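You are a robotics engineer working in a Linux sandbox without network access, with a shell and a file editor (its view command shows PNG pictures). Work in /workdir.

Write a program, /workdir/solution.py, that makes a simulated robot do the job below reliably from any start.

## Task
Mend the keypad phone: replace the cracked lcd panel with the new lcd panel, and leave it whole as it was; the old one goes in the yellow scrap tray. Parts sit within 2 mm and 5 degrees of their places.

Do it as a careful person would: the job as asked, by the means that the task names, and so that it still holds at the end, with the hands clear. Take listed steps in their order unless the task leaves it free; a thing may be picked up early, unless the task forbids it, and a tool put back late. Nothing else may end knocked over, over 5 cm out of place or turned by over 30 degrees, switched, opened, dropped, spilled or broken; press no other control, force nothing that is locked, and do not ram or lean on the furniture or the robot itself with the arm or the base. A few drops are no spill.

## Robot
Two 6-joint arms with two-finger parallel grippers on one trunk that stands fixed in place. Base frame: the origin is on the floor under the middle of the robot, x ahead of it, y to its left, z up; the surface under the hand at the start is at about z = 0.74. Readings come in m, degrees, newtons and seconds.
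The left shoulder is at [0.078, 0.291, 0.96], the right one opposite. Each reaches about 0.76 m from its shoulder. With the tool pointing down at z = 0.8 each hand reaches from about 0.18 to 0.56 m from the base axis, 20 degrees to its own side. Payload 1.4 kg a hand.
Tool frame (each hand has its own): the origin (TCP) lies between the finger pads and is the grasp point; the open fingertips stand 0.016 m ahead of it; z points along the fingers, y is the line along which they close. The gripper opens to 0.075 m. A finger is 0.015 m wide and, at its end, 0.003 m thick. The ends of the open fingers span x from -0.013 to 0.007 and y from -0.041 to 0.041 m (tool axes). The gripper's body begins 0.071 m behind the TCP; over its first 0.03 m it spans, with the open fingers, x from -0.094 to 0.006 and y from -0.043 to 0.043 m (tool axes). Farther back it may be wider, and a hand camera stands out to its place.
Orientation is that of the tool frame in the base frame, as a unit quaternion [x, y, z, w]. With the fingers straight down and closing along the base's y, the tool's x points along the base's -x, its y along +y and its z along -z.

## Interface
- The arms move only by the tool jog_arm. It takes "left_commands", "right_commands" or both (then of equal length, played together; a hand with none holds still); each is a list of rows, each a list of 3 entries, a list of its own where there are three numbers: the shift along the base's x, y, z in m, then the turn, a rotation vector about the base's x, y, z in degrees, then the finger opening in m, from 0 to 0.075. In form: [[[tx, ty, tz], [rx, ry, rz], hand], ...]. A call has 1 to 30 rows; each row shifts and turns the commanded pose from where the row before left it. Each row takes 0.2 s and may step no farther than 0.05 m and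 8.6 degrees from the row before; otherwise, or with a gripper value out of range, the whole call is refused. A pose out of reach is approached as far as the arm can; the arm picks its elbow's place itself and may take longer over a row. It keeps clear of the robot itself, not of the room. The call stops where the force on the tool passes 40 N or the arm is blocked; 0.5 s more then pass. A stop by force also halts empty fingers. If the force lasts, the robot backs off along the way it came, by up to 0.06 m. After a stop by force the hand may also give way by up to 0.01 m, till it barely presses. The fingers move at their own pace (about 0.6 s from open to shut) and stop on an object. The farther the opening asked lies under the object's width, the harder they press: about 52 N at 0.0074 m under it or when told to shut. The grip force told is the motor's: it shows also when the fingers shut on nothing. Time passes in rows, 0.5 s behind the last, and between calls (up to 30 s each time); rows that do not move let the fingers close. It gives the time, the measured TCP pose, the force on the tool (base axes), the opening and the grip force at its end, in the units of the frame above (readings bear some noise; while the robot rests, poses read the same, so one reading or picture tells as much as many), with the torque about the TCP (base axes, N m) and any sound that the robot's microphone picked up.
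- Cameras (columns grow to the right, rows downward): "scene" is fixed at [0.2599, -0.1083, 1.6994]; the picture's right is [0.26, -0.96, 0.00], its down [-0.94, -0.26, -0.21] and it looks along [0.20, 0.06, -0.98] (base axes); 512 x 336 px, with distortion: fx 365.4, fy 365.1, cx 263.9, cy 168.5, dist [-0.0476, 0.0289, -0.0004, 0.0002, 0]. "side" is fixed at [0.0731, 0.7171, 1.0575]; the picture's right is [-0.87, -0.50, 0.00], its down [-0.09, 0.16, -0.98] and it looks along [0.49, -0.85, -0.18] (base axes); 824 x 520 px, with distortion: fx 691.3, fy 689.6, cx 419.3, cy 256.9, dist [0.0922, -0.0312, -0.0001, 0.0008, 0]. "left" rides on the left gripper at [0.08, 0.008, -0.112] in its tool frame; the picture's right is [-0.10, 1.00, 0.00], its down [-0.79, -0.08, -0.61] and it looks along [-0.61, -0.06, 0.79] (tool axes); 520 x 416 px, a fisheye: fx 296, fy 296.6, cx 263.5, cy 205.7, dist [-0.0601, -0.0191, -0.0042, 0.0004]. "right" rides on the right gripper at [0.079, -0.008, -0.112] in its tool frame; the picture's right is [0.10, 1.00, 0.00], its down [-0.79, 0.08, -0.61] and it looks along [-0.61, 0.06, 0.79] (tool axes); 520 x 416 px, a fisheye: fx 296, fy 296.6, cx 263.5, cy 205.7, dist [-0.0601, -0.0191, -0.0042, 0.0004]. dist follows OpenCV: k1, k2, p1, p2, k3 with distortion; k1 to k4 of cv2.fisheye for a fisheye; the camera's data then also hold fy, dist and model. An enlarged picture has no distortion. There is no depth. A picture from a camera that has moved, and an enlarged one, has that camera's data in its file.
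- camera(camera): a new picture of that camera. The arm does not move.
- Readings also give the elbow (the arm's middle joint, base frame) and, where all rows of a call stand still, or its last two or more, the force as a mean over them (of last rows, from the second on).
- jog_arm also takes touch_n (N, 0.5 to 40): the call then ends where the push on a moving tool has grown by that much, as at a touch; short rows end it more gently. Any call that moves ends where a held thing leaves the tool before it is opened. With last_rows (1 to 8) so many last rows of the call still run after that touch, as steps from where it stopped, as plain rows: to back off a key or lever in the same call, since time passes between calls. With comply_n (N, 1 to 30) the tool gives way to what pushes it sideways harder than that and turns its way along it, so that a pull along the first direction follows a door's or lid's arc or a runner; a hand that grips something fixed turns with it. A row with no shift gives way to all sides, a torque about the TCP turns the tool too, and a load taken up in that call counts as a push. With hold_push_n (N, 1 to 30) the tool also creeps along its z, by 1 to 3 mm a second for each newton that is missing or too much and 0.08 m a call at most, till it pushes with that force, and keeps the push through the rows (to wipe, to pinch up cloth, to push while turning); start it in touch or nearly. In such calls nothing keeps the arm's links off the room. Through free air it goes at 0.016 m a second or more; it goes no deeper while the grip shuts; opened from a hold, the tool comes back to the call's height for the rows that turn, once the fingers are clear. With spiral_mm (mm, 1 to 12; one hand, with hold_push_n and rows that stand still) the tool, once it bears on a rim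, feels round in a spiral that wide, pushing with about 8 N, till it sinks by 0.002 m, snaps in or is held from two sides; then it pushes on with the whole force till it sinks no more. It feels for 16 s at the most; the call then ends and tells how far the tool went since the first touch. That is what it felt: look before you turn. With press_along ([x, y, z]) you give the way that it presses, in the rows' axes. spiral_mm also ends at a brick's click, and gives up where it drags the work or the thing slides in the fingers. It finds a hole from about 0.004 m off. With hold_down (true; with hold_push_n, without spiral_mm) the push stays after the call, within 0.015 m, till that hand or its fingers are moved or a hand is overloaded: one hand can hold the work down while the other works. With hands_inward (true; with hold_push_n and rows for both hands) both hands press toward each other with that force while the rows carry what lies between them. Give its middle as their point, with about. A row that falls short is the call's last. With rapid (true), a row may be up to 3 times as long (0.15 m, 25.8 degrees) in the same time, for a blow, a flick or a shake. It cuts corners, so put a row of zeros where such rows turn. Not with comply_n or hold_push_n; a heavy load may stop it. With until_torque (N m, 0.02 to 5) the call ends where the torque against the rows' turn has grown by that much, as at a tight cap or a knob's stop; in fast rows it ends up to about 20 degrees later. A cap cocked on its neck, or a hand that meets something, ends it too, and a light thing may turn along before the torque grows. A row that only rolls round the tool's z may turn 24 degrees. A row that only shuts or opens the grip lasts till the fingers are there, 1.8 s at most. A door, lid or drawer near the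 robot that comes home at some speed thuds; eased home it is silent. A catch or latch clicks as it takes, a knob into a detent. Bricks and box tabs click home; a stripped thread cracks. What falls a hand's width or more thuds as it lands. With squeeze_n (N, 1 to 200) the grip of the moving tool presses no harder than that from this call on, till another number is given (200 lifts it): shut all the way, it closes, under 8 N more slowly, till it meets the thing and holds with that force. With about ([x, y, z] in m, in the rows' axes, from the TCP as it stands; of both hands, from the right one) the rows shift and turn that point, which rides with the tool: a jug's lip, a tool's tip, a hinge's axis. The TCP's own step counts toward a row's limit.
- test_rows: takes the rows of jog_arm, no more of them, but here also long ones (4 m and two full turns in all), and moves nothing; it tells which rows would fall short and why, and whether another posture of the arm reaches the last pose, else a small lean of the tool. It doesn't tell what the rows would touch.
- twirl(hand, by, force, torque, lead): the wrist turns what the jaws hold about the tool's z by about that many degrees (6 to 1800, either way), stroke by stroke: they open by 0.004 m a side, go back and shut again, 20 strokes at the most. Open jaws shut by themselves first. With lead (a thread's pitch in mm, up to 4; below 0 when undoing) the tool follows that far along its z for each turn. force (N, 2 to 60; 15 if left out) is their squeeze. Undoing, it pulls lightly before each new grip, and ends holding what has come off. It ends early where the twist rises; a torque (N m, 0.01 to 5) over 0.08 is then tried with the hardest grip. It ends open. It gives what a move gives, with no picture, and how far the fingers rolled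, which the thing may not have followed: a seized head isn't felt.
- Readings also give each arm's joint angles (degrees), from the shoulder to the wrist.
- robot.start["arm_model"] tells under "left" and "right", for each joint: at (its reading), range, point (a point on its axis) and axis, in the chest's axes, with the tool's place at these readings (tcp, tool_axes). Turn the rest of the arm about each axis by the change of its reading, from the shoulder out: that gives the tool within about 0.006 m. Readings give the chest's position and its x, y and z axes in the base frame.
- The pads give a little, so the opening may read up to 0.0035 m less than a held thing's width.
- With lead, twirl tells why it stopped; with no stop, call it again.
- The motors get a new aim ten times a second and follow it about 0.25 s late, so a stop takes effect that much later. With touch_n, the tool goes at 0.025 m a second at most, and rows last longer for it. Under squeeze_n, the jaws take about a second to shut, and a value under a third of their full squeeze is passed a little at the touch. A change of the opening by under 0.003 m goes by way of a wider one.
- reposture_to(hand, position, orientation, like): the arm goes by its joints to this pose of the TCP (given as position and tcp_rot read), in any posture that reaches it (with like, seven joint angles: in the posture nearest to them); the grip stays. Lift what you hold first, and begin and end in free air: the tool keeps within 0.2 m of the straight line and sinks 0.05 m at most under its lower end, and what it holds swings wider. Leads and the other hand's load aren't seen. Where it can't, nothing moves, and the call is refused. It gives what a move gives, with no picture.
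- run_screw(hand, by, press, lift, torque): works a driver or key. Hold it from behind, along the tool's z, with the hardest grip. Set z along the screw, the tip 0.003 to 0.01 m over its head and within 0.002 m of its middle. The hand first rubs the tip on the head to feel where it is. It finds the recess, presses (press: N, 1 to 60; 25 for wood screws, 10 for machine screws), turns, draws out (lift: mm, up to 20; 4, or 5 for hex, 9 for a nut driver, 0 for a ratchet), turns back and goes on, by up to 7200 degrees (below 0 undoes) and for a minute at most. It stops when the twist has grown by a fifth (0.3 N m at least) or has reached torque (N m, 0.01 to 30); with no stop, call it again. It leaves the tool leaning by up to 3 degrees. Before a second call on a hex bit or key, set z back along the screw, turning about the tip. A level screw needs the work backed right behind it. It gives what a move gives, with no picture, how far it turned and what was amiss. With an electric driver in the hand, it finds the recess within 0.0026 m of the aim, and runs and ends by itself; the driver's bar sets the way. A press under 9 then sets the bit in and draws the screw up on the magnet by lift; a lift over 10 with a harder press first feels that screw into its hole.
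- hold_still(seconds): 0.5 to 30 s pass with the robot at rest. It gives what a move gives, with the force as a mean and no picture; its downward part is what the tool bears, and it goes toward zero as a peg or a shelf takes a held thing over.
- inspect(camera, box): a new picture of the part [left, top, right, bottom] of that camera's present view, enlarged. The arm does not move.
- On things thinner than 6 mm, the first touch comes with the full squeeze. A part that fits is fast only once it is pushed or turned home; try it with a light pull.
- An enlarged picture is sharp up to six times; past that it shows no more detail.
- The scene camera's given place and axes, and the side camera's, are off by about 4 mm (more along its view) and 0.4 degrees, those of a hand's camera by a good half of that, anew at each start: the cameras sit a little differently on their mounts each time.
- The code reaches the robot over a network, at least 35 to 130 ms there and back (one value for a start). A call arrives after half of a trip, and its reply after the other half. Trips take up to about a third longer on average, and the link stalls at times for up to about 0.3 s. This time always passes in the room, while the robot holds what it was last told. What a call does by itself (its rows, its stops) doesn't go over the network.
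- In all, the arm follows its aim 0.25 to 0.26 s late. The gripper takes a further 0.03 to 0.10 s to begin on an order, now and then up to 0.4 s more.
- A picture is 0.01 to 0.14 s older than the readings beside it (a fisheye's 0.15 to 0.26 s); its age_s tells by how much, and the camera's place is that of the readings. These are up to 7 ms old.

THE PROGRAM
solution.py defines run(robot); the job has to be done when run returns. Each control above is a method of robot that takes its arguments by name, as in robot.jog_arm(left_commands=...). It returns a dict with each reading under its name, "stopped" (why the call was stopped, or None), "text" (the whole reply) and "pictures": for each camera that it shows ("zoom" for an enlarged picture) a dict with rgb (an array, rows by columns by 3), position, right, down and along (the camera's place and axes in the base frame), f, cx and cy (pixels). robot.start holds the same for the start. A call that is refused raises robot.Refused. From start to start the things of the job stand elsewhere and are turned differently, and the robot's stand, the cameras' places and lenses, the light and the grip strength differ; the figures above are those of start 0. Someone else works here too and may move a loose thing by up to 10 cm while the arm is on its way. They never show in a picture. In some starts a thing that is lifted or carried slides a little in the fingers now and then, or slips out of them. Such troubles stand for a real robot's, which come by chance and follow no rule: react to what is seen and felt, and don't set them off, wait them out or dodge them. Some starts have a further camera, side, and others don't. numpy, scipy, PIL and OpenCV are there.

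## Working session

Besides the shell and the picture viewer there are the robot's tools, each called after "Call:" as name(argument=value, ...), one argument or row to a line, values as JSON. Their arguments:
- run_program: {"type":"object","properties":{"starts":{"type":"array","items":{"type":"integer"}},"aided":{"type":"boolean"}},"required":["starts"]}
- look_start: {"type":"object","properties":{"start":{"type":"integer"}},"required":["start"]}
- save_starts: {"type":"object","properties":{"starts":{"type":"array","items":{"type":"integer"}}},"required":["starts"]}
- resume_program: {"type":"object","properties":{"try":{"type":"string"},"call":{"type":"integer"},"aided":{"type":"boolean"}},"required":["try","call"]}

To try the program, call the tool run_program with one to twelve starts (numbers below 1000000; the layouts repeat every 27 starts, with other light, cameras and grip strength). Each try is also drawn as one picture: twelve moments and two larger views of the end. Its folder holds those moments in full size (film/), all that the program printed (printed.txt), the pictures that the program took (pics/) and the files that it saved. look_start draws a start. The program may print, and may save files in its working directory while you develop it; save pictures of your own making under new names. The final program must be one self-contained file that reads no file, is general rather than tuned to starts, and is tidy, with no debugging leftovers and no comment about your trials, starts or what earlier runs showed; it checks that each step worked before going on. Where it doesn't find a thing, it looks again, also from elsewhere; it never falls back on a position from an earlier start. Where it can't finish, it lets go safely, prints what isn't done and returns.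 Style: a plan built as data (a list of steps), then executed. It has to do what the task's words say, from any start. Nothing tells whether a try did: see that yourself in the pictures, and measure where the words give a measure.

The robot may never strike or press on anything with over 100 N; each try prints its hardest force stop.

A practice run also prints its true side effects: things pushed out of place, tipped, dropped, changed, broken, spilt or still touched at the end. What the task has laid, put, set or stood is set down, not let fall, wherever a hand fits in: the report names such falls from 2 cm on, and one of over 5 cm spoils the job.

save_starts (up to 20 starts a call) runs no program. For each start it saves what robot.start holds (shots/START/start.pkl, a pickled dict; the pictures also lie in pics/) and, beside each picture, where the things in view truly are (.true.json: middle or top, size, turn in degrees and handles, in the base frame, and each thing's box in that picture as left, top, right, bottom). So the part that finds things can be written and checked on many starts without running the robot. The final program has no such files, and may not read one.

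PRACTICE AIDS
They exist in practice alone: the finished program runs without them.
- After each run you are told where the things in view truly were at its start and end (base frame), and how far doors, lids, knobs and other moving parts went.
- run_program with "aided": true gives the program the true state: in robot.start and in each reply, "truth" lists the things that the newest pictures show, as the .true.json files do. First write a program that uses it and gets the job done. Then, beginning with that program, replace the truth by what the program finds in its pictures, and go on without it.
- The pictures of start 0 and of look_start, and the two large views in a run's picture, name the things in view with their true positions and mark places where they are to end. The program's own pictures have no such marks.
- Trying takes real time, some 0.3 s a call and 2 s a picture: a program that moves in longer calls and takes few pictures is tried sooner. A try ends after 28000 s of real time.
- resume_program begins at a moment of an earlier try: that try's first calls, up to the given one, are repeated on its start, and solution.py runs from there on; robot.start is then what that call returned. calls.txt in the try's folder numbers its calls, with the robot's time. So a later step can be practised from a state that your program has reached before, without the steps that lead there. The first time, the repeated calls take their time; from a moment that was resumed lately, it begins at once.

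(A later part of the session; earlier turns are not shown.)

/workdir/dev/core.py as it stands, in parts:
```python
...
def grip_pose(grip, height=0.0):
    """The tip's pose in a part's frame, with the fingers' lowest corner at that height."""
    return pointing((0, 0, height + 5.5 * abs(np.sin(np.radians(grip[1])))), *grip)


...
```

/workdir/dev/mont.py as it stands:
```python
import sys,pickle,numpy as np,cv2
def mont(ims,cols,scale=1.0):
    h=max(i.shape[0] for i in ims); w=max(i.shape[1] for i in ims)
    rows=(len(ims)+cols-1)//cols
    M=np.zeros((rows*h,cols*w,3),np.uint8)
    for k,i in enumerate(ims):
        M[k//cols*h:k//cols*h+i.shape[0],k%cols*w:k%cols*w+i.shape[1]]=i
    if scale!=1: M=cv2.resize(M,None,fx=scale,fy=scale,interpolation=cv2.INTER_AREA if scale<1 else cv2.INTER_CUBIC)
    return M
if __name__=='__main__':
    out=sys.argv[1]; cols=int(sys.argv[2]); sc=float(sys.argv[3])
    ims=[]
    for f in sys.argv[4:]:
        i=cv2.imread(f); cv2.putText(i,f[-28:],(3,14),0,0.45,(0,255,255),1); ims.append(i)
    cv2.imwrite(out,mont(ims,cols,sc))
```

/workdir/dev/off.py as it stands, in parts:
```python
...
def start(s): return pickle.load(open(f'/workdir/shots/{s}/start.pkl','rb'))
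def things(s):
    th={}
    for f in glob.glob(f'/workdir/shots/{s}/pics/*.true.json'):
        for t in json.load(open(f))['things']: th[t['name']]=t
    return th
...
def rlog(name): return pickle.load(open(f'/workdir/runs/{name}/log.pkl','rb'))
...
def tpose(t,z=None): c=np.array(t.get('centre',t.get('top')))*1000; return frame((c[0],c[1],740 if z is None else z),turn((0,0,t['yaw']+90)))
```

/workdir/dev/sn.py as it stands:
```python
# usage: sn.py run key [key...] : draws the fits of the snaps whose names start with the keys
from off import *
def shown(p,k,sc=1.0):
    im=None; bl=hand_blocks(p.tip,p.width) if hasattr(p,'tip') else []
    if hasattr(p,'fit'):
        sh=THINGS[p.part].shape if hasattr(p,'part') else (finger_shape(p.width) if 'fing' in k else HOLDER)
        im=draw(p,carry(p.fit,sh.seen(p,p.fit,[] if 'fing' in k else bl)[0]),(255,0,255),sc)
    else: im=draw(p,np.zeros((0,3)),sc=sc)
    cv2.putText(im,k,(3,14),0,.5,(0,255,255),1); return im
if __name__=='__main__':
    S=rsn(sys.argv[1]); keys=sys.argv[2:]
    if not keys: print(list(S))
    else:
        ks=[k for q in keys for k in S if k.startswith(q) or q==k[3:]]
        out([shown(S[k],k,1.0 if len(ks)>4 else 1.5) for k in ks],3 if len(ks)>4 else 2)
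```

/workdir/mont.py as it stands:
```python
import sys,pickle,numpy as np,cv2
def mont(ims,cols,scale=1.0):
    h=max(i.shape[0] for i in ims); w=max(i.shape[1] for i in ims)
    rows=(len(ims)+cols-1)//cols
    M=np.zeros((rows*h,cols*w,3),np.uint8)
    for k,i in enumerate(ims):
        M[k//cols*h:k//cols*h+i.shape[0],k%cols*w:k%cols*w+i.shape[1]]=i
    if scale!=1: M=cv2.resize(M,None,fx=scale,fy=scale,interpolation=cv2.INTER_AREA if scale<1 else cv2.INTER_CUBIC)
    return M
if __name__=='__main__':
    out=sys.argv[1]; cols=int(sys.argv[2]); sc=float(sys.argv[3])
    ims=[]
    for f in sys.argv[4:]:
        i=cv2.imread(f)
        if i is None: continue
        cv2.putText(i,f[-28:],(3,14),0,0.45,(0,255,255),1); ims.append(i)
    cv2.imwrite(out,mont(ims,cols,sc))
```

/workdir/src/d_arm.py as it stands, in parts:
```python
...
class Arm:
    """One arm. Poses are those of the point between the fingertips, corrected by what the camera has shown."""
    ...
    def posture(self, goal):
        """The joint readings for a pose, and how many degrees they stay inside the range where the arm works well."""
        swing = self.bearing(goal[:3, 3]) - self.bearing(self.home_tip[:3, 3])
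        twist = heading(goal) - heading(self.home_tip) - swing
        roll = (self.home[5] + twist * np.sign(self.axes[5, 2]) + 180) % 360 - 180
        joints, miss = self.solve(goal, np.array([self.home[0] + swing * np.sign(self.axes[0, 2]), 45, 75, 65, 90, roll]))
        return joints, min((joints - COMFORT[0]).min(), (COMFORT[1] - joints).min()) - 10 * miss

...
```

View /workdir/runs/028_start1/film.png

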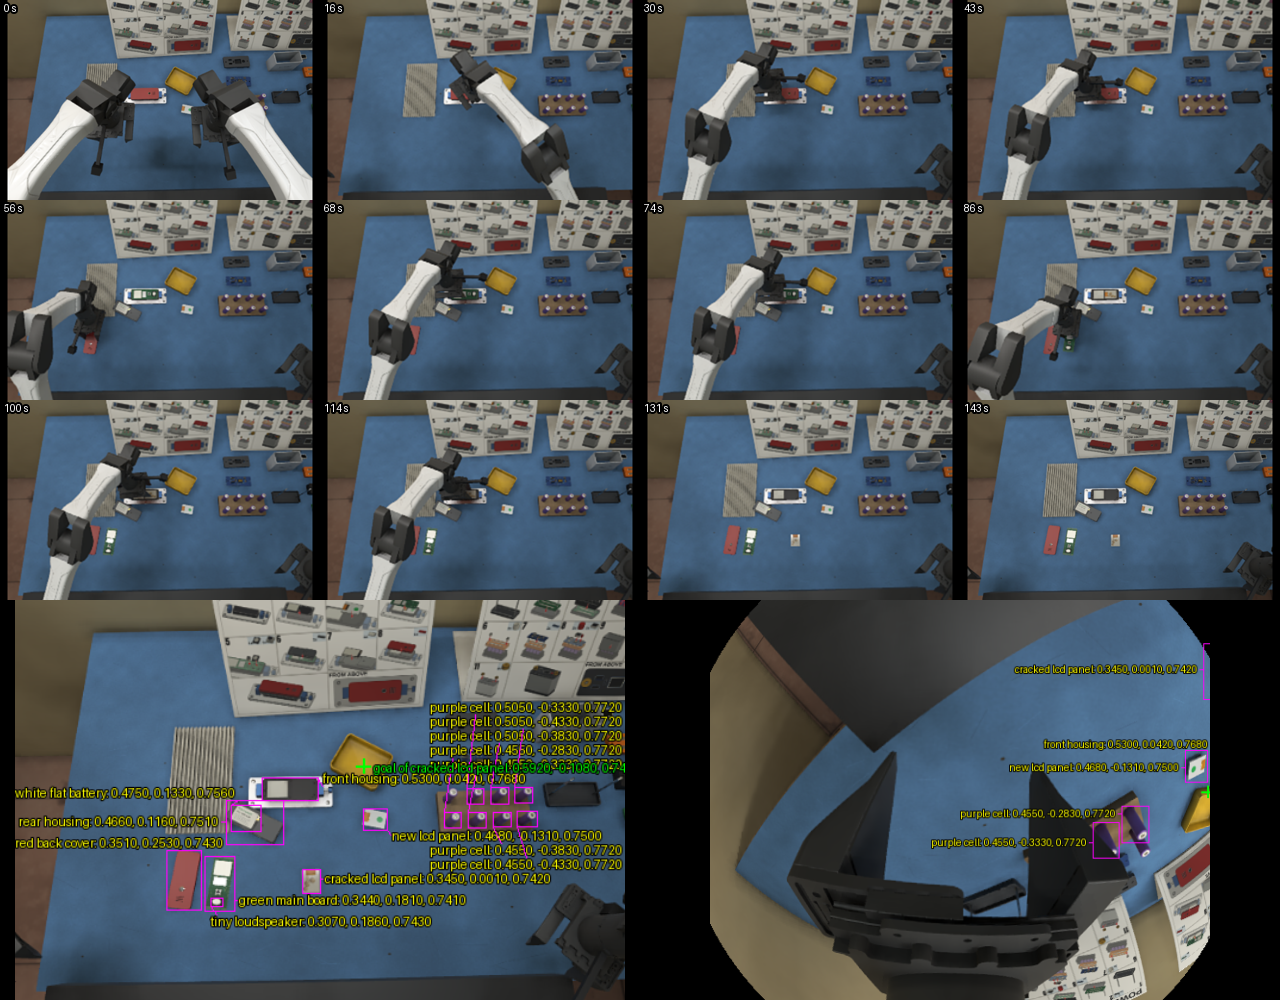

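```bash
cd /workdir; sed -n 1,60p runs/028_start1/trace.txt | cut -c1-220; cd dev; python3 sn.py 028_start1 | tr -d "'"
```

```text
===== find the phone, the scrap tray and the new panel n 0
fingers left 0.97 [-2.77  1.52 -0.56 -0.02 -0.01  0.03] [0.06 0.04 0.13 0.06 0.08 0.08]
fingers right 0.98 [ 1.53  0.30 -0.00 -0.01 -0.07  0.00] [0.06 0.03 0.12 0.06 0.08 0.08]
search phone 0.93 [536.00  50.00 740.00] 0.0
  holder 0.76 [536.62  48.56 740.14] -0.08
search scrap tray 0.94 [ 596.00 -102.00  740.00] 150.0
search new panel 0.92 [ 476.00 -126.00  740.00] -15.0
  sync right 0.82 94 [11.63 -9.91 -6.27 -4.10  3.68 -0.06]
  sync left 0.81 91 [10.36 12.71 -2.27  3.29  1.68 -0.97]
===== take off the back n 12
direct 1.3 left (270, 10)
PICK back left (270, 10) n 12
  sync left 0.98 135 [ 2.57 -4.17  2.93  0.69 -0.25 -0.13]
  see back 0.87 101 moved [ 0.04 -0.05  0.23 -0.09  0.12 -0.01] at [536.66  48.51 767.37] tilt 0.15 seat [ 0.04 -0.05  0.23 -0.09  0.12 -0.01]
  lined [ 0.00  0.34  0.12  0.20 -0.22  0.03] n 19
  sync left 0.98 149 [-2.64  0.15  0.64  0.09 -0.04  0.05]
  see back 0.93 108 moved [ 0.04  0.00 -0.23  0.14 -0.36 -0.00] at [536.71  48.51 767.15] tilt 0.24 seat [ 0.09 -0.05  0.01  0.05 -0.23 -0.01]
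  lined [ 0.17 -0.40  0.03 -0.17 -0.09  0.08] n 23
  sync left 0.98 149 [ 0.32  0.01  0.58 -0.03 -0.04 -0.00]
  see back 0.86 100 moved [-0.03 -0.01  0.10  0.04  0.32  0.02] at [536.67  48.50 767.25] tilt 0.13 seat [ 0.05 -0.06  0.11  0.09  0.09  0.01]
  grip 47.8 n 25 [-0.02 -0.47 -0.49  0.17  0.52 -0.12]
  [call 26] None pop, pop
  load back 0.81 87 w 47.8 moved [-0.24  0.36 -0.11  0.06  0.03  0.10] held [  0.20   0.12   4.56 -10.23  -0.55  -0.02]
SET DOWN back [370.00 260.00 740.00] n 27
  load back 0.82 85 w 47.7 moved [ 0.56 -0.33 -4.15 -0.59 -2.03 -0.06] held [ -0.01   0.12   8.74 -12.32  -0.23   0.05]
   land 8.82 8.82 sank 12.42 ahead [-0.05  1.61 -0.05  0.10 -0.03  0.01] lag 1.6 push 0.61 F [-0.80  0.20  2.20]
   land 8.82 12.82 sank 15.25 ahead [-0.11  1.88 -0.06  0.15 -0.03  0.00] lag 1.6 push 0.61 F [-3.60  0.20  2.60]
   land 8.82 16.82 sank 16.19 ahead [-0.03  2.26  0.30 -0.18 -0.02 -0.00] lag 1.6 push 0.61 F [-2.30  0.90  5.20]
  see back 0.84 98 moved [ 0.55  0.33 -4.95  0.10 -0.80  0.09] at [363.91 260.69 735.05] tilt 0.8 seat 
===== take out the board n 38
direct 1.4 left (270, 5)
PICK board left (270, 5) n 38
  sync left 0.93 169 [ 3.81 -0.72 -0.51 -0.09 -0.14  0.00]
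  see board 0.94 138 moved [ 0.12  0.50 -0.35  0.51  0.17 -0.04] at [536.74  49.06 768.28] tilt 0.53 seat [ 0.12  0.50 -0.35  0.51  0.17 -0.04]
  lined [ 0.46 -1.20 -1.41  0.43  0.50 -0.06] n 45
  sync left 0.85 144 [-2.64 -0.07  0.29 -0.08 -0.03 -0.11]
  see board 0.93 137 moved [ 0.06  0.03  0.31 -0.42  0.31 -0.00] at [536.80  49.09 768.60] tilt 0.49 seat [ 0.18  0.52 -0.04  0.08  0.48 -0.05]
  lined [ 0.53 -0.20 -0.04 -0.25 -0.13  0.19] n 47
  sync left 0.87 146 [0.43 1.24 0.46 0.10 0.01 0.18]
  see board 0.93 136 moved [-0.06 -0.11 -0.04  0.19 -0.22  0.04] at [536.74  48.97 768.55] tilt 0.38 seat [ 0.12  0.41 -0.09  0.27  0.26 -0.00]
  grip 41.2 n 49 [ 0.05 -1.86 -0.38  0.21 -0.04 -0.34]
  load board 0.88 115 w 41.2 moved [-0.00  0.07  0.13  0.03 -0.29 -0.09] held [-0.01  1.79 -0.38 -5.24  0.31  0.43]
SET DOWN board [362.00 182.00 740.00] n 51
  load board 0.8 105 w 41.2 moved [-0.08  0.01  0.20 -0.08  0.11  0.05] held [-0.02  1.85 -0.59 -5.14  0.40  0.37]
   land 7.48 7.48 sank 6.46 ahead [ 0.06  2.59 -0.01  0.08  0.11  0.01] lag 1.68 push 0.63 F [-2.60  1.40  6.20]
  see board 0.93 137 moved [-0.66 -0.18  3.18  0.22  0.66  0.03] at [361.99 181.35 743.18] tilt 0.7 seat 
===== put the cracked panel in the scrap tray n 59
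direct -756.24 left (270, 5)
relay 1.16 [350.00   0.00 740.00] -90.0 left (270, 13) right (270, 0)
PICK cracked panel left (270, 13) n 59
  sync left 0.9 230 [-0.51  0.28 -1.38  0.08  0.11 -0.00]
  see cracked panel 0.93 78 moved [-0.02  0.17  0.08  0.01 -0.20 -0.01] at [536.57  24.85 765.67] tilt 0.2 seat [-0.02  0.17  0.08  0.01 -0.20 -0.01]
  lined [-0.66  0.65  1.66  0.06  0.47 -0.01] n 65
  sync left 0.95 142 [-0.76  0.19  1.17 -0.08 -0.03 -0.04]
  see cracked panel 0.93 78 moved [-0.01 -0.04  0.08  0.04 -0.07 -0.00] at [536.56  24.81 765.74] tilt 0.27 seat [-0.03  0.13  0.15  0.05 -0.26 -0.02]
  lined [ 0.72  0.85  0.79 -0.31  1.04  0.12] n 69
  sync left 0.99 146 [-0.88 -0.97 -0.31  0.03  0.05 -0.06]
  see cracked panel 0.9 76 moved [-0.01 -0.06  0.08  0.00  0.20 -0.01] at [536.55  24.76 765.82] tilt 0.08 seat [-0.04  0.08  0.23  0.05 -0.06 -0.02]
   land 5 5 sank 6.85 ahead [ 0.04  3.24 -0.10  0.18  0.33 -0.07] lag 1.56 push 1.88 F [-5.80  2.60  5.20]
  grip 33.7 n 73 [ 0.32  1.30  1.90 -0.37  0.03 -0.27]
[002fingers_left, 004fingers_right, 009phone, 012phone, 014phone, 014see, 020phone, 020see, 024phone, 024see, 027load, 029load, 038see, 040phone, 040see, 046phone, 046see, 048phone, 048see, 051load, 053load, 059see, 061phone, 062see, 066phone, 067see, 070phone, 071see, 075load, 077load, 085see]
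```

```bash
cd /workdir; sed -n 60,72p runs/028_start1/trace.txt | cut -c1-200; echo; sed -n '/cracked panel in/,$p' runs/028_start3/trace.txt | cut -c1-200 | head -75; cd dev; python3 sn.py 028_start1 077load 085see; cp ../v/m.jpg ../v/m1.jpg; python3 sn.py 028_start3 | tr -d "'"
```

```text
  grip 33.7 n 73 [ 0.32  1.30  1.90 -0.37  0.03 -0.27]
  load cracked panel 0.86 54 w 33.7 moved [-0.14 -0.26 -0.52  0.60 -0.01 -0.06] held [  0.13  -0.55   1.94 -13.23  -0.05   0.33]
SET DOWN cracked panel [350.00   0.00 740.00] n 75
  load cracked panel 0.79 50 w 33.7 moved [ 0.09 -0.02 -0.21  0.35 -0.07  0.03] held [  0.11  -0.63   2.16 -13.30  -0.39   0.28]
   land 9.99 9.99 sank 10.54 ahead [ 0.06  2.55 -0.04  0.16  0.10  0.02] lag 1.75 push 0.85 F [-1.80  0.70  4.10]
PICK cracked panel right (270, 0) n 82
  see cracked panel 0.63 42 moved [-16.88 -46.83  49.85  -6.87 -10.16 -15.30] at [333.05 -47.01 789.85] tilt 12.23 seat 
TROUBLE put the cracked panel in the scrap tray the cracked panel is not where it was n 85
TROUBLE in recover row 1 steps farther than a row can; nothing moved n 86
TROUBLE in recover row 1 steps farther than a row can; nothing moved n 87
TROUBLE put the cracked panel in the scrap tray row 1 steps farther than a row can; nothing moved n 87
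TROUBLE in recover row 1 steps farther than a row can; nothing moved n 88
TROUBLE in recover row 1 steps farther than a row can; nothing moved n 89

===== put the cracked panel in the scrap tray n 53
direct -4069.19 left (270, 5)
relay 1.1 [350.00   0.00 740.00] -90.0 left (270, 5) right (270, -15)
PICK cracked panel left (270, 5) n 53
  sync left 0.95 229 [-0.46 -0.04 -0.05  0.10 -0.11 -0.09]
  see cracked panel 0.93 78 moved [-0.07  0.01  0.41  0.11 -0.07 -0.00] at [532.35  67.94 765.93] tilt 0.13 seat [-0.07  0.01  0.41  0.11 -0.07 -0.00]
  lined [-0.40 -0.85  0.99  0.38  0.54 -0.08] n 58
  sync left 0.99 145 [ 0.74  1.30 -0.13 -0.15  0.03  0.14]
  see cracked panel 0.9 76 moved [ 0.06  0.07 -0.33 -0.03  0.06 -0.03] at [532.42  68.01 765.60] tilt 0.08 seat [-0.01  0.09  0.08  0.08 -0.02 -0.04]
   land 5 5 sank 5.94 ahead [ 0.02  3.12  0.62 -0.48  0.10  0.06] lag 1.75 push 1.79 F [-7.50  3.00  7.00]
  grip 34.0 n 62 [ 0.36 -0.07  0.57 -0.25 -0.76  0.02]
  load cracked panel 0.92 57 w 34.0 moved [-0.08 -0.28 -0.18  0.41  0.79 -0.06] held [ 0.07  0.40  0.65 -5.16 -0.03  0.03]
SET DOWN cracked panel [350.00   0.00 740.00] n 64
  load cracked panel 0.89 55 w 34.0 moved [ 0.09 -0.01 -0.11 -0.25  0.09 -0.01] held [ 0.07  0.32  0.77 -5.07  0.21  0.04]
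   land 9.81 9.81 sank 8.45 ahead [ 0.16  2.93 -0.04  0.06  0.04  0.07] lag 1.86 push 0.86 F [-1.90  1.60  4.00]
PICK cracked panel right (270, -15) n 71
  see cracked panel 0.92 77 moved [ 0.37 -5.59 -0.04  0.22 -0.02 -0.01] at [351.29  -5.67 739.96] tilt 0.22 seat 
  lined [-0.17 -0.86  1.71 -0.30 -0.84  0.19] n 77
  see cracked panel 0.94 79 moved [-0.65  0.16  0.52 -0.24  0.42 -0.03] at [350.64  -5.51 740.48] tilt 0.41 seat 
   land 5 5 sank 6.25 ahead [ 0.03  2.54  0.02 -0.07 -0.01  0.01] lag 1.31 push 1.42 F [-3.50 -3.40  5.60]
  grip 33.9 n 80 [ 0.40 -1.33  0.28  0.15 -0.67 -0.23]
  load cracked panel 1.0 64 w 33.9 moved [-0.19 -0.01  0.71 -0.19  0.08  0.31] held [-0.02 -0.23  0.60 14.41  0.03 -0.08]
  see scrap tray 0.82 81 moved [ 9.56 -0.04 -2.21  0.44  2.50 -1.40] at [671.56 -36.04 737.79] tilt 2.54 seat 
SET DOWN cracked panel [665.21 -42.11 751.38] n 84
  load cracked panel 0.52 35 w 33.9 moved [ 0.75  0.35 -1.04  0.11  0.71  0.12] held [ 0.00 -0.56  1.89 15.01 -0.35  0.02]
TROUBLE put the cracked panel in the scrap tray the cracked panel does not sit right in the fingers n 86
SET DOWN cracked panel [ 370.00 -260.00  740.00] n 88
  load cracked panel 0.79 52 w 33.9 moved [-0.20  0.01 -1.34 -0.18  1.59  0.03] held [-0.00 -0.01  1.93 16.01 -0.00 -0.08]
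   land 9.47 9.47 sank 11.87 ahead [-0.03  1.66  0.00 -0.10  0.02  0.01] lag 1.52 push 0.65 F [-1.80  0.00  2.10]
   land 9.47 13.47 sank 12.1 ahead [-0.05  2.35  0.06 -0.18  0.02  0.02] lag 1.52 push 0.65 F [-3.50 -0.60  7.70]
direct 1.1 right (270, -15)
PICK cracked panel right (270, -15) n 98
  see cracked panel 0.88 74 moved [ 0.79 -0.18 -3.73 -0.21  0.66  0.04] at [ 368.38 -259.90  736.27] tilt 0.69 seat 
  lined [ 2.10 -1.66  0.24  0.09 -0.38  0.10] n 103
  see cracked panel 0.95 80 moved [-0.33  0.60  1.20 -0.08  0.05  0.01] at [ 368.05 -259.31  737.47] tilt 0.77 seat 
   land 5 5 sank 4.73 ahead [-0.01  2.39  0.16 -0.21 -0.01  0.02] lag 1.36 push 1.07 F [-4.30 -0.80 10.40]
  grip 34.2 n 106 [-2.56 -1.02  0.07 -0.03 -0.37 -0.08]
  load cracked panel 0.94 64 w 34.0 moved [-0.36 -0.04  1.03 -0.15  0.13  0.30] held [ 0.02  2.87  1.06 14.79  0.18 -0.25]
  see scrap tray 0.6 55 moved [-20.00  -7.01   8.76  -1.13   1.39  -0.06] at [651.56 -43.05 746.55] tilt 3.94 seat 
TROUBLE put the cracked panel in the scrap tray the scrap tray is not where it was n 110
TROUBLE in recover the right arm does not reach [663.00 -47.00 808.00] n 111
TROUBLE in recover the right arm does not reach [663.00 -47.00 808.00] n 112
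search scrap tray 0.93 [662.00 -36.00 740.00] 180.0
search cracked panel 0.87 [536.00 -64.00 740.00] 7.5
direct 1.1 right (270, -15)
PICK cracked panel right (270, -15) n 115
  [call 116] None thud
  see cracked panel 1.0 56 moved [ 5.07  4.06  0.05  0.09  0.33 10.92] at [541.07 -59.94 740.05] tilt 0.34 seat 
TROUBLE put the cracked panel in the scrap tray the right arm does not reach [541.00 -60.00 758.00] n 118
direct 0.9 right (180, -15)
PICK cracked panel right (180, -15) n 121
  see cracked panel 1.0 82 moved [-2.27 -1.93 -0.79 -0.29  0.53 -0.11] at [538.81 -61.86 739.26] tilt 0.89 seat 
  lined [-0.96  0.64 -0.40  0.06 -0.42  0.03] n 126
  see cracked panel 1.0 82 moved [ 1.10 -1.71  0.93  0.10 -0.21 -0.21] at [539.90 -63.57 740.19] tilt 0.67 seat 
   land 5 5 sank 4.08 ahead [-0.05  2.95  0.11  0.02 -0.03  0.02] lag 1.06 push 1.83 F [-8.40 -3.10  4.90]
  grip 44.9 n 129 [ 0.84 -1.36  0.61  0.24 -0.48 -0.29]
  load cracked panel 0.97 61 w 44.9 moved [ 0.01 -0.03  0.58 -0.10 -0.07  0.19] held [ -0.47   0.03   0.71  11.36 -11.28 -89.38]
  see scrap tray 0.9 88 moved [ 5.94 -1.31 -0.81  0.00  0.29 -1.84] at [667.94 -37.31 739.19] tilt 0.29 seat 
SET DOWN cracked panel [661.42 -43.48 752.57] n 133
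  load cracked panel 0.98 62 w 44.9 moved [-0.06 -0.02  0.00 -0.05  0.05 -0.02] held [ -0.42   0.02   0.68  11.44 -11.31 -89.38]
   land 4.49 4.49 sank 5.36 ahead [-0.10  1.82  1.19 -0.53 -0.01  0.00] lag 1.14 push 1.35 F [-6.60 -2.50  3.50]
search scrap tray 0.91 [662.00 -36.00 740.00] 0.0
search cracked panel 0.83 [656.00 -48.00 740.00] 7.5
===== fit the new panel n 148
direct -20.93 left (270, 13)
relay 0.7 [350.00   0.00 740.00] -90.0 right (270, -25) left (270, 5)
PICK new panel right (270, -25) n 148
  see new panel 0.05 6 moved [ -1.55 -10.51   0.01  -0.07  -0.02 -12.06] at [536.45 -74.51 740.01] tilt 0.07 seat 
TROUBLE fit the new panel the new panel is not where it was n 150
search new panel 0.92 [660.00 -48.00 740.00] 22.5
direct -6599.15 right (270, 13)
relay -1743.81 [350.00   0.00 740.00] -90.0 right (180, -25) left (270, 5)
PICK new panel right (180, -25) n 155
  see new panel 0.96 106 moved [-6.83  1.52 -5.49 -0.50  1.59  1.13] at [653.17 -46.48 734.51] tilt 1.67 seat 
TROUBLE fit the new panel the right arm does not reach [653.00 -46.00 754.00] n 157
[002fingers_left, 004fingers_right, 009phone, 012phone, 014phone, 014see, 018phone, 018see, 022phone, 022see, 025load, 027load, 033see, 035phone, 035see, 039phone, 039see, 042phone, 042see, 045load, 047load, 053see, 055phone, 056see, 059phone, 060see, 064load, 066load, 074see, 078see, 082load, 084see, 086load, 090load, 100see, 104see, 108load, 110see, 118see, 123see, 127see, 131load, 133see, 135load, 150see, 157see, 161see, 165see, 169see]
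```

View /workdir/v/m1.jpg

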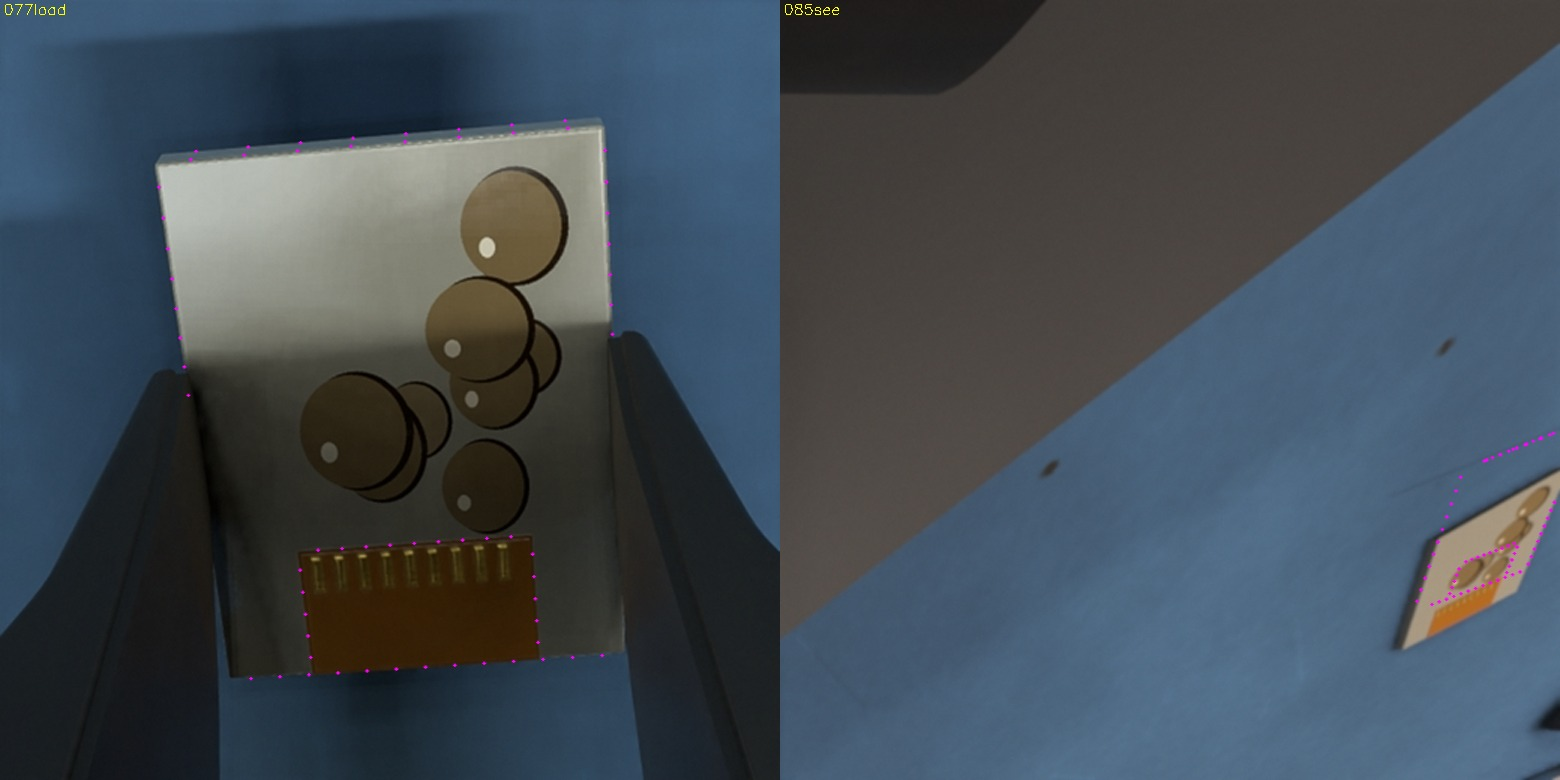

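```bash
cd /workdir/dev; cat > lg.py <<'E'
from off import *
d=rlog(sys.argv[1]); L=d['log']; a,b=int(sys.argv[2]),int(sys.argv[3]); base=min(d['states']) if d['states'] else 0
for c in range(a,b+1):
    if c-1-base>=len(L): break
    n,kw,r=L[c-1-base]
    side='left' if 'left_commands' in kw else 'right' if 'right_commands' in kw else kw.get('camera',kw.get('hand'))
    if n in('inspect','camera'): print(c,n,side); continue
    st=pickle.loads(d['states'][c]) if c in d['states'] else None
    print(c,n,side,len(kw.get(side+'_commands',[])),'t',r['time'],r[side+'_position'],r[side+'_joint angles'],'aim',st and st['arms'][side=='right']['aim'],'F',r[side+'_contact_force'],'w',r[side+'_gripper_width'],r['stopped'] or '',[(k,v) for k,v in r.items() if 'reach' in k or 'heard' in k or 'short' in k or 'clear' in k])
E
python3 lg.py 028_start1 80 88; python3 -c "
from off import *
L=rlog('028_start1')['log']; print(L[83][2]['text'][-700:])"
```

```text
80 jog_arm left 9 t 122.9 [0.3426, -0.0058, 0.7584] [39.1, 59.7, 0.0, 69.6, 58.0, 79.2, 40.3] aim [39.20 61.88 70.00 57.78 79.27 40.21] F [-1.8, 0.7, 4.1] w 0.0337  []
81 jog_arm left 2 t 124.1 [0.3422, -0.0064, 0.7577] [39.1, 59.9, 0.0, 69.6, 58.0, 79.0, 40.3] aim [39.20 61.88 70.00 57.78 79.27 40.21] F [-4.5, 2.4, 4.1] w 0.0478  []
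82 jog_arm left 9 t 126.5 [0.3432, -0.007, 0.7852] [39.1, 57.4, 0.0, 67.7, 62.6, 79.0, 40.3] aim [39.15 56.47 68.72 61.84 78.94 40.22] F [1.6, -0.9, 0.0] w 0.0478  []
83 jog_arm left 18 t 130.7 [0.1951, 0.4434, 0.9317] [-48.3, -7.7, 0.0, 122.6, 63.1, 87.8, -1.2] aim [-48.45  -8.72 122.51  62.94  87.76  -1.89] F [1.2, 1.4, -1.8] w 0.0478  []
84 jog_arm right 21 t 132.1 [0.1904, -0.4008, 0.9036] [-39.3, -17.6, 0.0, 136.2, 55.6, 89.0, 2.2] aim [43.28 38.38 95.43 40.56 89.10 43.37] F [1.4, -1.0, 1.0] w 0.0491  [('right hand out of reach, approached as far as the arm can', "row 4 (row 4: the arm would meet the robot's body; short by 0.023 m and 2.0 degrees)")]
85 inspect right
86 jog_arm right 1 t 133.6 [0.1919, -0.4012, 0.9033] [-39.3, -17.5, 0.0, 136.2, 55.2, 88.9, 2.6] aim [43.28 38.38 95.43 40.56 89.10 43.37] F [0.9, -1.5, 1.2] w 0.0568  []
87 jog_arm right 1 t 134.7 [0.1922, -0.4014, 0.9032] [-39.2, -17.6, 0.0, 136.2, 55.1, 89.0, 2.6] aim [43.28 38.38 95.43 40.56 89.10 43.37] F [0.4, -3.1, 0.9] w 0.0649  []
88 jog_arm right 1 t 135.9 [0.1922, -0.4014, 0.9033] [-39.3, -17.6, 0.0, 136.2, 55.1, 88.9, 2.6] aim [43.28 38.38 95.43 40.56 89.10 43.37] F [0.7, -1.6, 0.4] w 0.0729  []
48.3, -7.8, 0.0, 122.6, 63.0, 87.8, -1.2]
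left_elbow: [0.0489, 0.2873, 1.2236]
right_position: [0.1904, -0.4008, 0.9036]
right_tcp_rot: [0.353, 0.934, -0.007, 0.051]
right_contact_force: [1.4, -1.0, 1.0]
right_moment: [0.01, 0.05, 0.03]
right_gripper_width: 0.0491
right_grip_force: 0.0
right_joint angles: [-39.3, -17.6, 0.0, 136.2, 55.6, 89.0, 2.2]
right_elbow: [0.0129, -0.2621, 1.2119]
right hand out of reach, approached as far as the arm can: row 4 (row 4: the arm would meet the robot's body; short by 0.023 m and 2.0 degrees)
right joints allow a turn about the tool's z of: [120.0, 0.0]
chest position: [-0.0001, -0.0002, 0.96]
chest axes: [[1.0, 0.0, 0.0], [0.0, 1.0, 0.0], [0.0, 0.0, 1.0]]
```

```bash
cd /workdir/dev; cat > t15.py <<'E'
from off import *
class R: pass
r=R(); r.start=start(0); A={s:Arm(r,s) for s in('left','right')}
print(A['right'].limits.T); print('mount',A['right'].mount[:3,3])
for s in range(27):
    th=things(s); t=th['new lcd panel']; c=np.array(t['centre'])*1000; P=tpose(t,c[2]-1.5); T=np.array(th['scrap tray']['top'])*1000
    a=A['right']; row=[]
    for lean in (0,-15,-25,-35):
        b=max(((a.posture(P@grip_pose((az,lean),h))[1],az) for az in (0,90,180,270) for h in (30,)))
        row.append('%d:%.0f'%(b[1],b[0]))
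    print(s,'y0',round(th['front housing']['centre'][1]*1000),'panel',c.round(),t['yaw'],t['tilt'],'r',round(np.hypot(*(c-a.shoulder)[:2])),row,'tray',T[:2].round(),'rR',round(np.hypot(*(T-a.shoulder)[:2])),'rL',round(np.hypot(*(T-A['left'].shoulder)[:2])))
P=tpose(things(6)['new lcd panel'])
for az in (0,90,180,270):
    for lean in (-25,-35): print(az,lean,a.posture(P@grip_pose((az,lean),30)))
E
python3 t15.py
```

```text
[[-148.00  -88.00    2.00  -88.00    2.00 -118.00]
 [ 173.00  118.00  175.00   88.00  178.00  118.00]]
mount [  80.23   -6.82 -128.66]
0 y0 92 panel [549.00 -59.00 742.00] -57.0 0 r 545 ['0:-57', '180:9', '180:40', '180:56'] tray [396.00  26.00] rR 468 rL 434
1 y0 42 panel [ 468.00 -131.00  750.00] -103.0 0 r 442 ['270:24', '180:44', '180:45', '180:38'] tray [ 592.00 -108.00] rR 566 rL 670
2 y0 142 panel [456.00 -69.00 742.00] -82.0 2 r 459 ['270:24', '180:45', '180:50', '180:38'] tray [584.00 -59.00] rR 577 rL 635
3 y0 92 panel [536.00 -62.00 742.00] -72.0 0 r 532 ['90:2', '180:21', '180:46', '180:54'] tray [661.00 -38.00] rR 656 rL 689
4 y0 92 panel [ 480.00 -130.00  742.00] -124.0 0 r 453 ['180:23', '270:44', '270:45', '270:39'] tray [606.00 -60.00] rR 596 rL 654
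5 y0 142 panel [448.00 -32.00 747.00] -66.0 13 r 472 ['270:22', '180:43', '180:54', '180:40'] tray [592.00 -82.00] rR 575 rL 655
6 y0 142 panel [605.00 -87.00 742.00] -107.0 0 r 585 ['90:-241', '180:-286', '180:-11', '180:28'] tray [641.00  25.00] rR 666 rL 643
7 y0 42 panel [ 449.00 -165.00  742.00] -117.0 2 r 412 ['180:31', '270:48', '270:42', '270:33'] tray [ 575.00 -150.00] rR 536 rL 684
8 y0 42 panel [ 422.00 -123.00  742.00] -74.0 0 r 403 ['270:36', '180:46', '180:33', '270:25'] tray [ 602.00 -131.00] rR 568 rL 692
9 y0 42 panel [455.00 -26.00 742.00] -98.0 0 r 481 ['270:13', '180:37', '180:42', '180:34'] tray [337.00 -30.00] rR 387 rL 431
10 y0 42 panel [397.00 -42.00 742.00] -91.0 0 r 424 ['270:29', '180:48', '180:44', '180:34'] tray [ 606.00 -113.00] rR 577 rL 685
11 y0 42 panel [ 595.00 -139.00  742.00] -88.0 0 r 559 ['0:-48', '180:-48', '180:32', '180:50'] tray [420.00  16.00] rR 479 rL 458
12 y0 142 panel [470.00 -89.00 742.00] -102.0 0 r 461 ['270:20', '180:42', '180:43', '180:36'] tray [604.00 -53.00] rR 598 rL 648
13 y0 142 panel [506.00 -23.00 742.00] -77.0 0 r 525 ['90:12', '180:25', '180:48', '180:48'] tray [624.00 -35.00] rR 623 rL 656
14 y0 42 panel [448.00 -47.00 742.00] -57.0 0 r 463 ['90:26', '180:46', '180:51', '180:37'] tray [ 575.00 -107.00] rR 550 rL 656
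15 y0 142 panel [442.00  72.00 742.00] -106.0 0 r 533 ['0:0', '270:18', '270:41', '270:41'] tray [646.00  13.00] rR 664 rL 652
16 y0 42 panel [ 430.00 -149.00  742.00] -105.0 0 r 400 ['270:33', '270:48', '270:39', '270:30'] tray [ 571.00 -118.00] rR 543 rL 660
17 y0 42 panel [437.00 -40.00 742.00] -60.0 0 r 458 ['90:27', '180:46', '180:49', '180:36'] tray [ 612.00 -168.00] rR 568 rL 724
18 y0 42 panel [ 609.00 -138.00  742.00] -80.0 0 r 572 ['0:-57', '270:-316', '180:24', '180:48'] tray [369.00   8.00] rR 436 rL 425
19 y0 42 panel [410.00 -64.00 742.00] -101.0 0 r 422 ['180:28', '180:47', '270:41', '270:33'] tray [ 595.00 -143.00] rR 558 rL 695
20 y0 42 panel [420.00 -43.00 742.00] -91.0 0 r 442 ['270:25', '180:45', '180:44', '180:37'] tray [ 575.00 -122.00] rR 545 rL 666
21 y0 92 panel [585.00 -36.00 742.00] -111.0 0 r 588 ['90:-227', '270:-315', '270:-59', '270:23'] tray [391.00  53.00] rR 484 rL 413
22 y0 142 panel [534.00 -25.00 742.00] -53.0 0 r 548 ['0:-57', '180:6', '180:38', '180:55'] tray [387.00 174.00] rR 576 rL 350
23 y0 143 panel [391.00  53.00 742.00] -107.0 0 r 484 ['180:16', '270:40', '270:48', '270:43'] tray [582.00 -82.00] rR 566 rL 647
24 y0 42 panel [441.00 -26.00 742.00] -120.0 0 r 469 ['180:21', '270:43', '270:49', '270:42'] tray [ 606.00 -141.00] rR 569 rL 702
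25 y0 42 panel [ 437.00 -108.00  742.00] -123.0 0 r 423 ['180:30', '270:49', '270:42', '270:31'] tray [ 583.00 -141.00] rR 547 rL 684
26 y0 42 panel [ 503.00 -207.00  742.00] -66.0 0 r 453 ['90:27', '180:47', '180:48', '180:35'] tray [614.00 -92.00] rR 592 rL 679
0 -25 (array([  19.33,   71.94,   37.00,   85.99,   75.58, -145.45]), np.float64(-943.6576028863738))
0 -35 (array([  17.67,   72.97,   37.00,   92.70,   71.22, -148.68]), np.float64(-1255.176602537117))
90 -25 (array([ 23.95,  71.80,  37.00,  82.78, 108.58, 132.64]), np.float64(-841.5374853761018))
90 -35 (array([ 26.03,  72.81,  37.00,  88.79, 114.66, 136.50]), np.float64(-1105.8545787970786))
180 -25 (array([ 23.74,  81.03,  17.12,  62.38, 106.01,  37.96]), np.float64(-10.177581918707478))
180 -35 (array([ 25.94,  63.25,  55.53,  34.08, 113.00,  37.30]), np.float64(28.521739678013194))
270 -25 (array([ 18.42,  84.44,  12.00,  69.08,  69.91, -51.63]), np.float64(-100.89414739069456))
270 -35 (array([ 15.70,  70.49,  40.39,  48.41,  61.14, -51.93]), np.float64(13.320499814829365))
```

```bash
cd /workdir/dev; python3 sn.py 028_start3 084see 110see 133see 086load 090load 131load; grep -a "scrap tray" ../runs/028_start[56]/trace.txt | grep see
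```

```text
../runs/028_start5/trace.txt:  see scrap tray 0.76 74 moved [ 1.25  4.87 -5.72 -0.43  0.52 -1.22] at [595.25 -83.13 734.28] tilt 0.67 seat 
../runs/028_start6/trace.txt:  see scrap tray 0.93 65 moved [ 2.30 -2.35  0.75 -0.41  0.02  1.39] at [644.30  23.65 740.75] tilt 0.41 seat 
```

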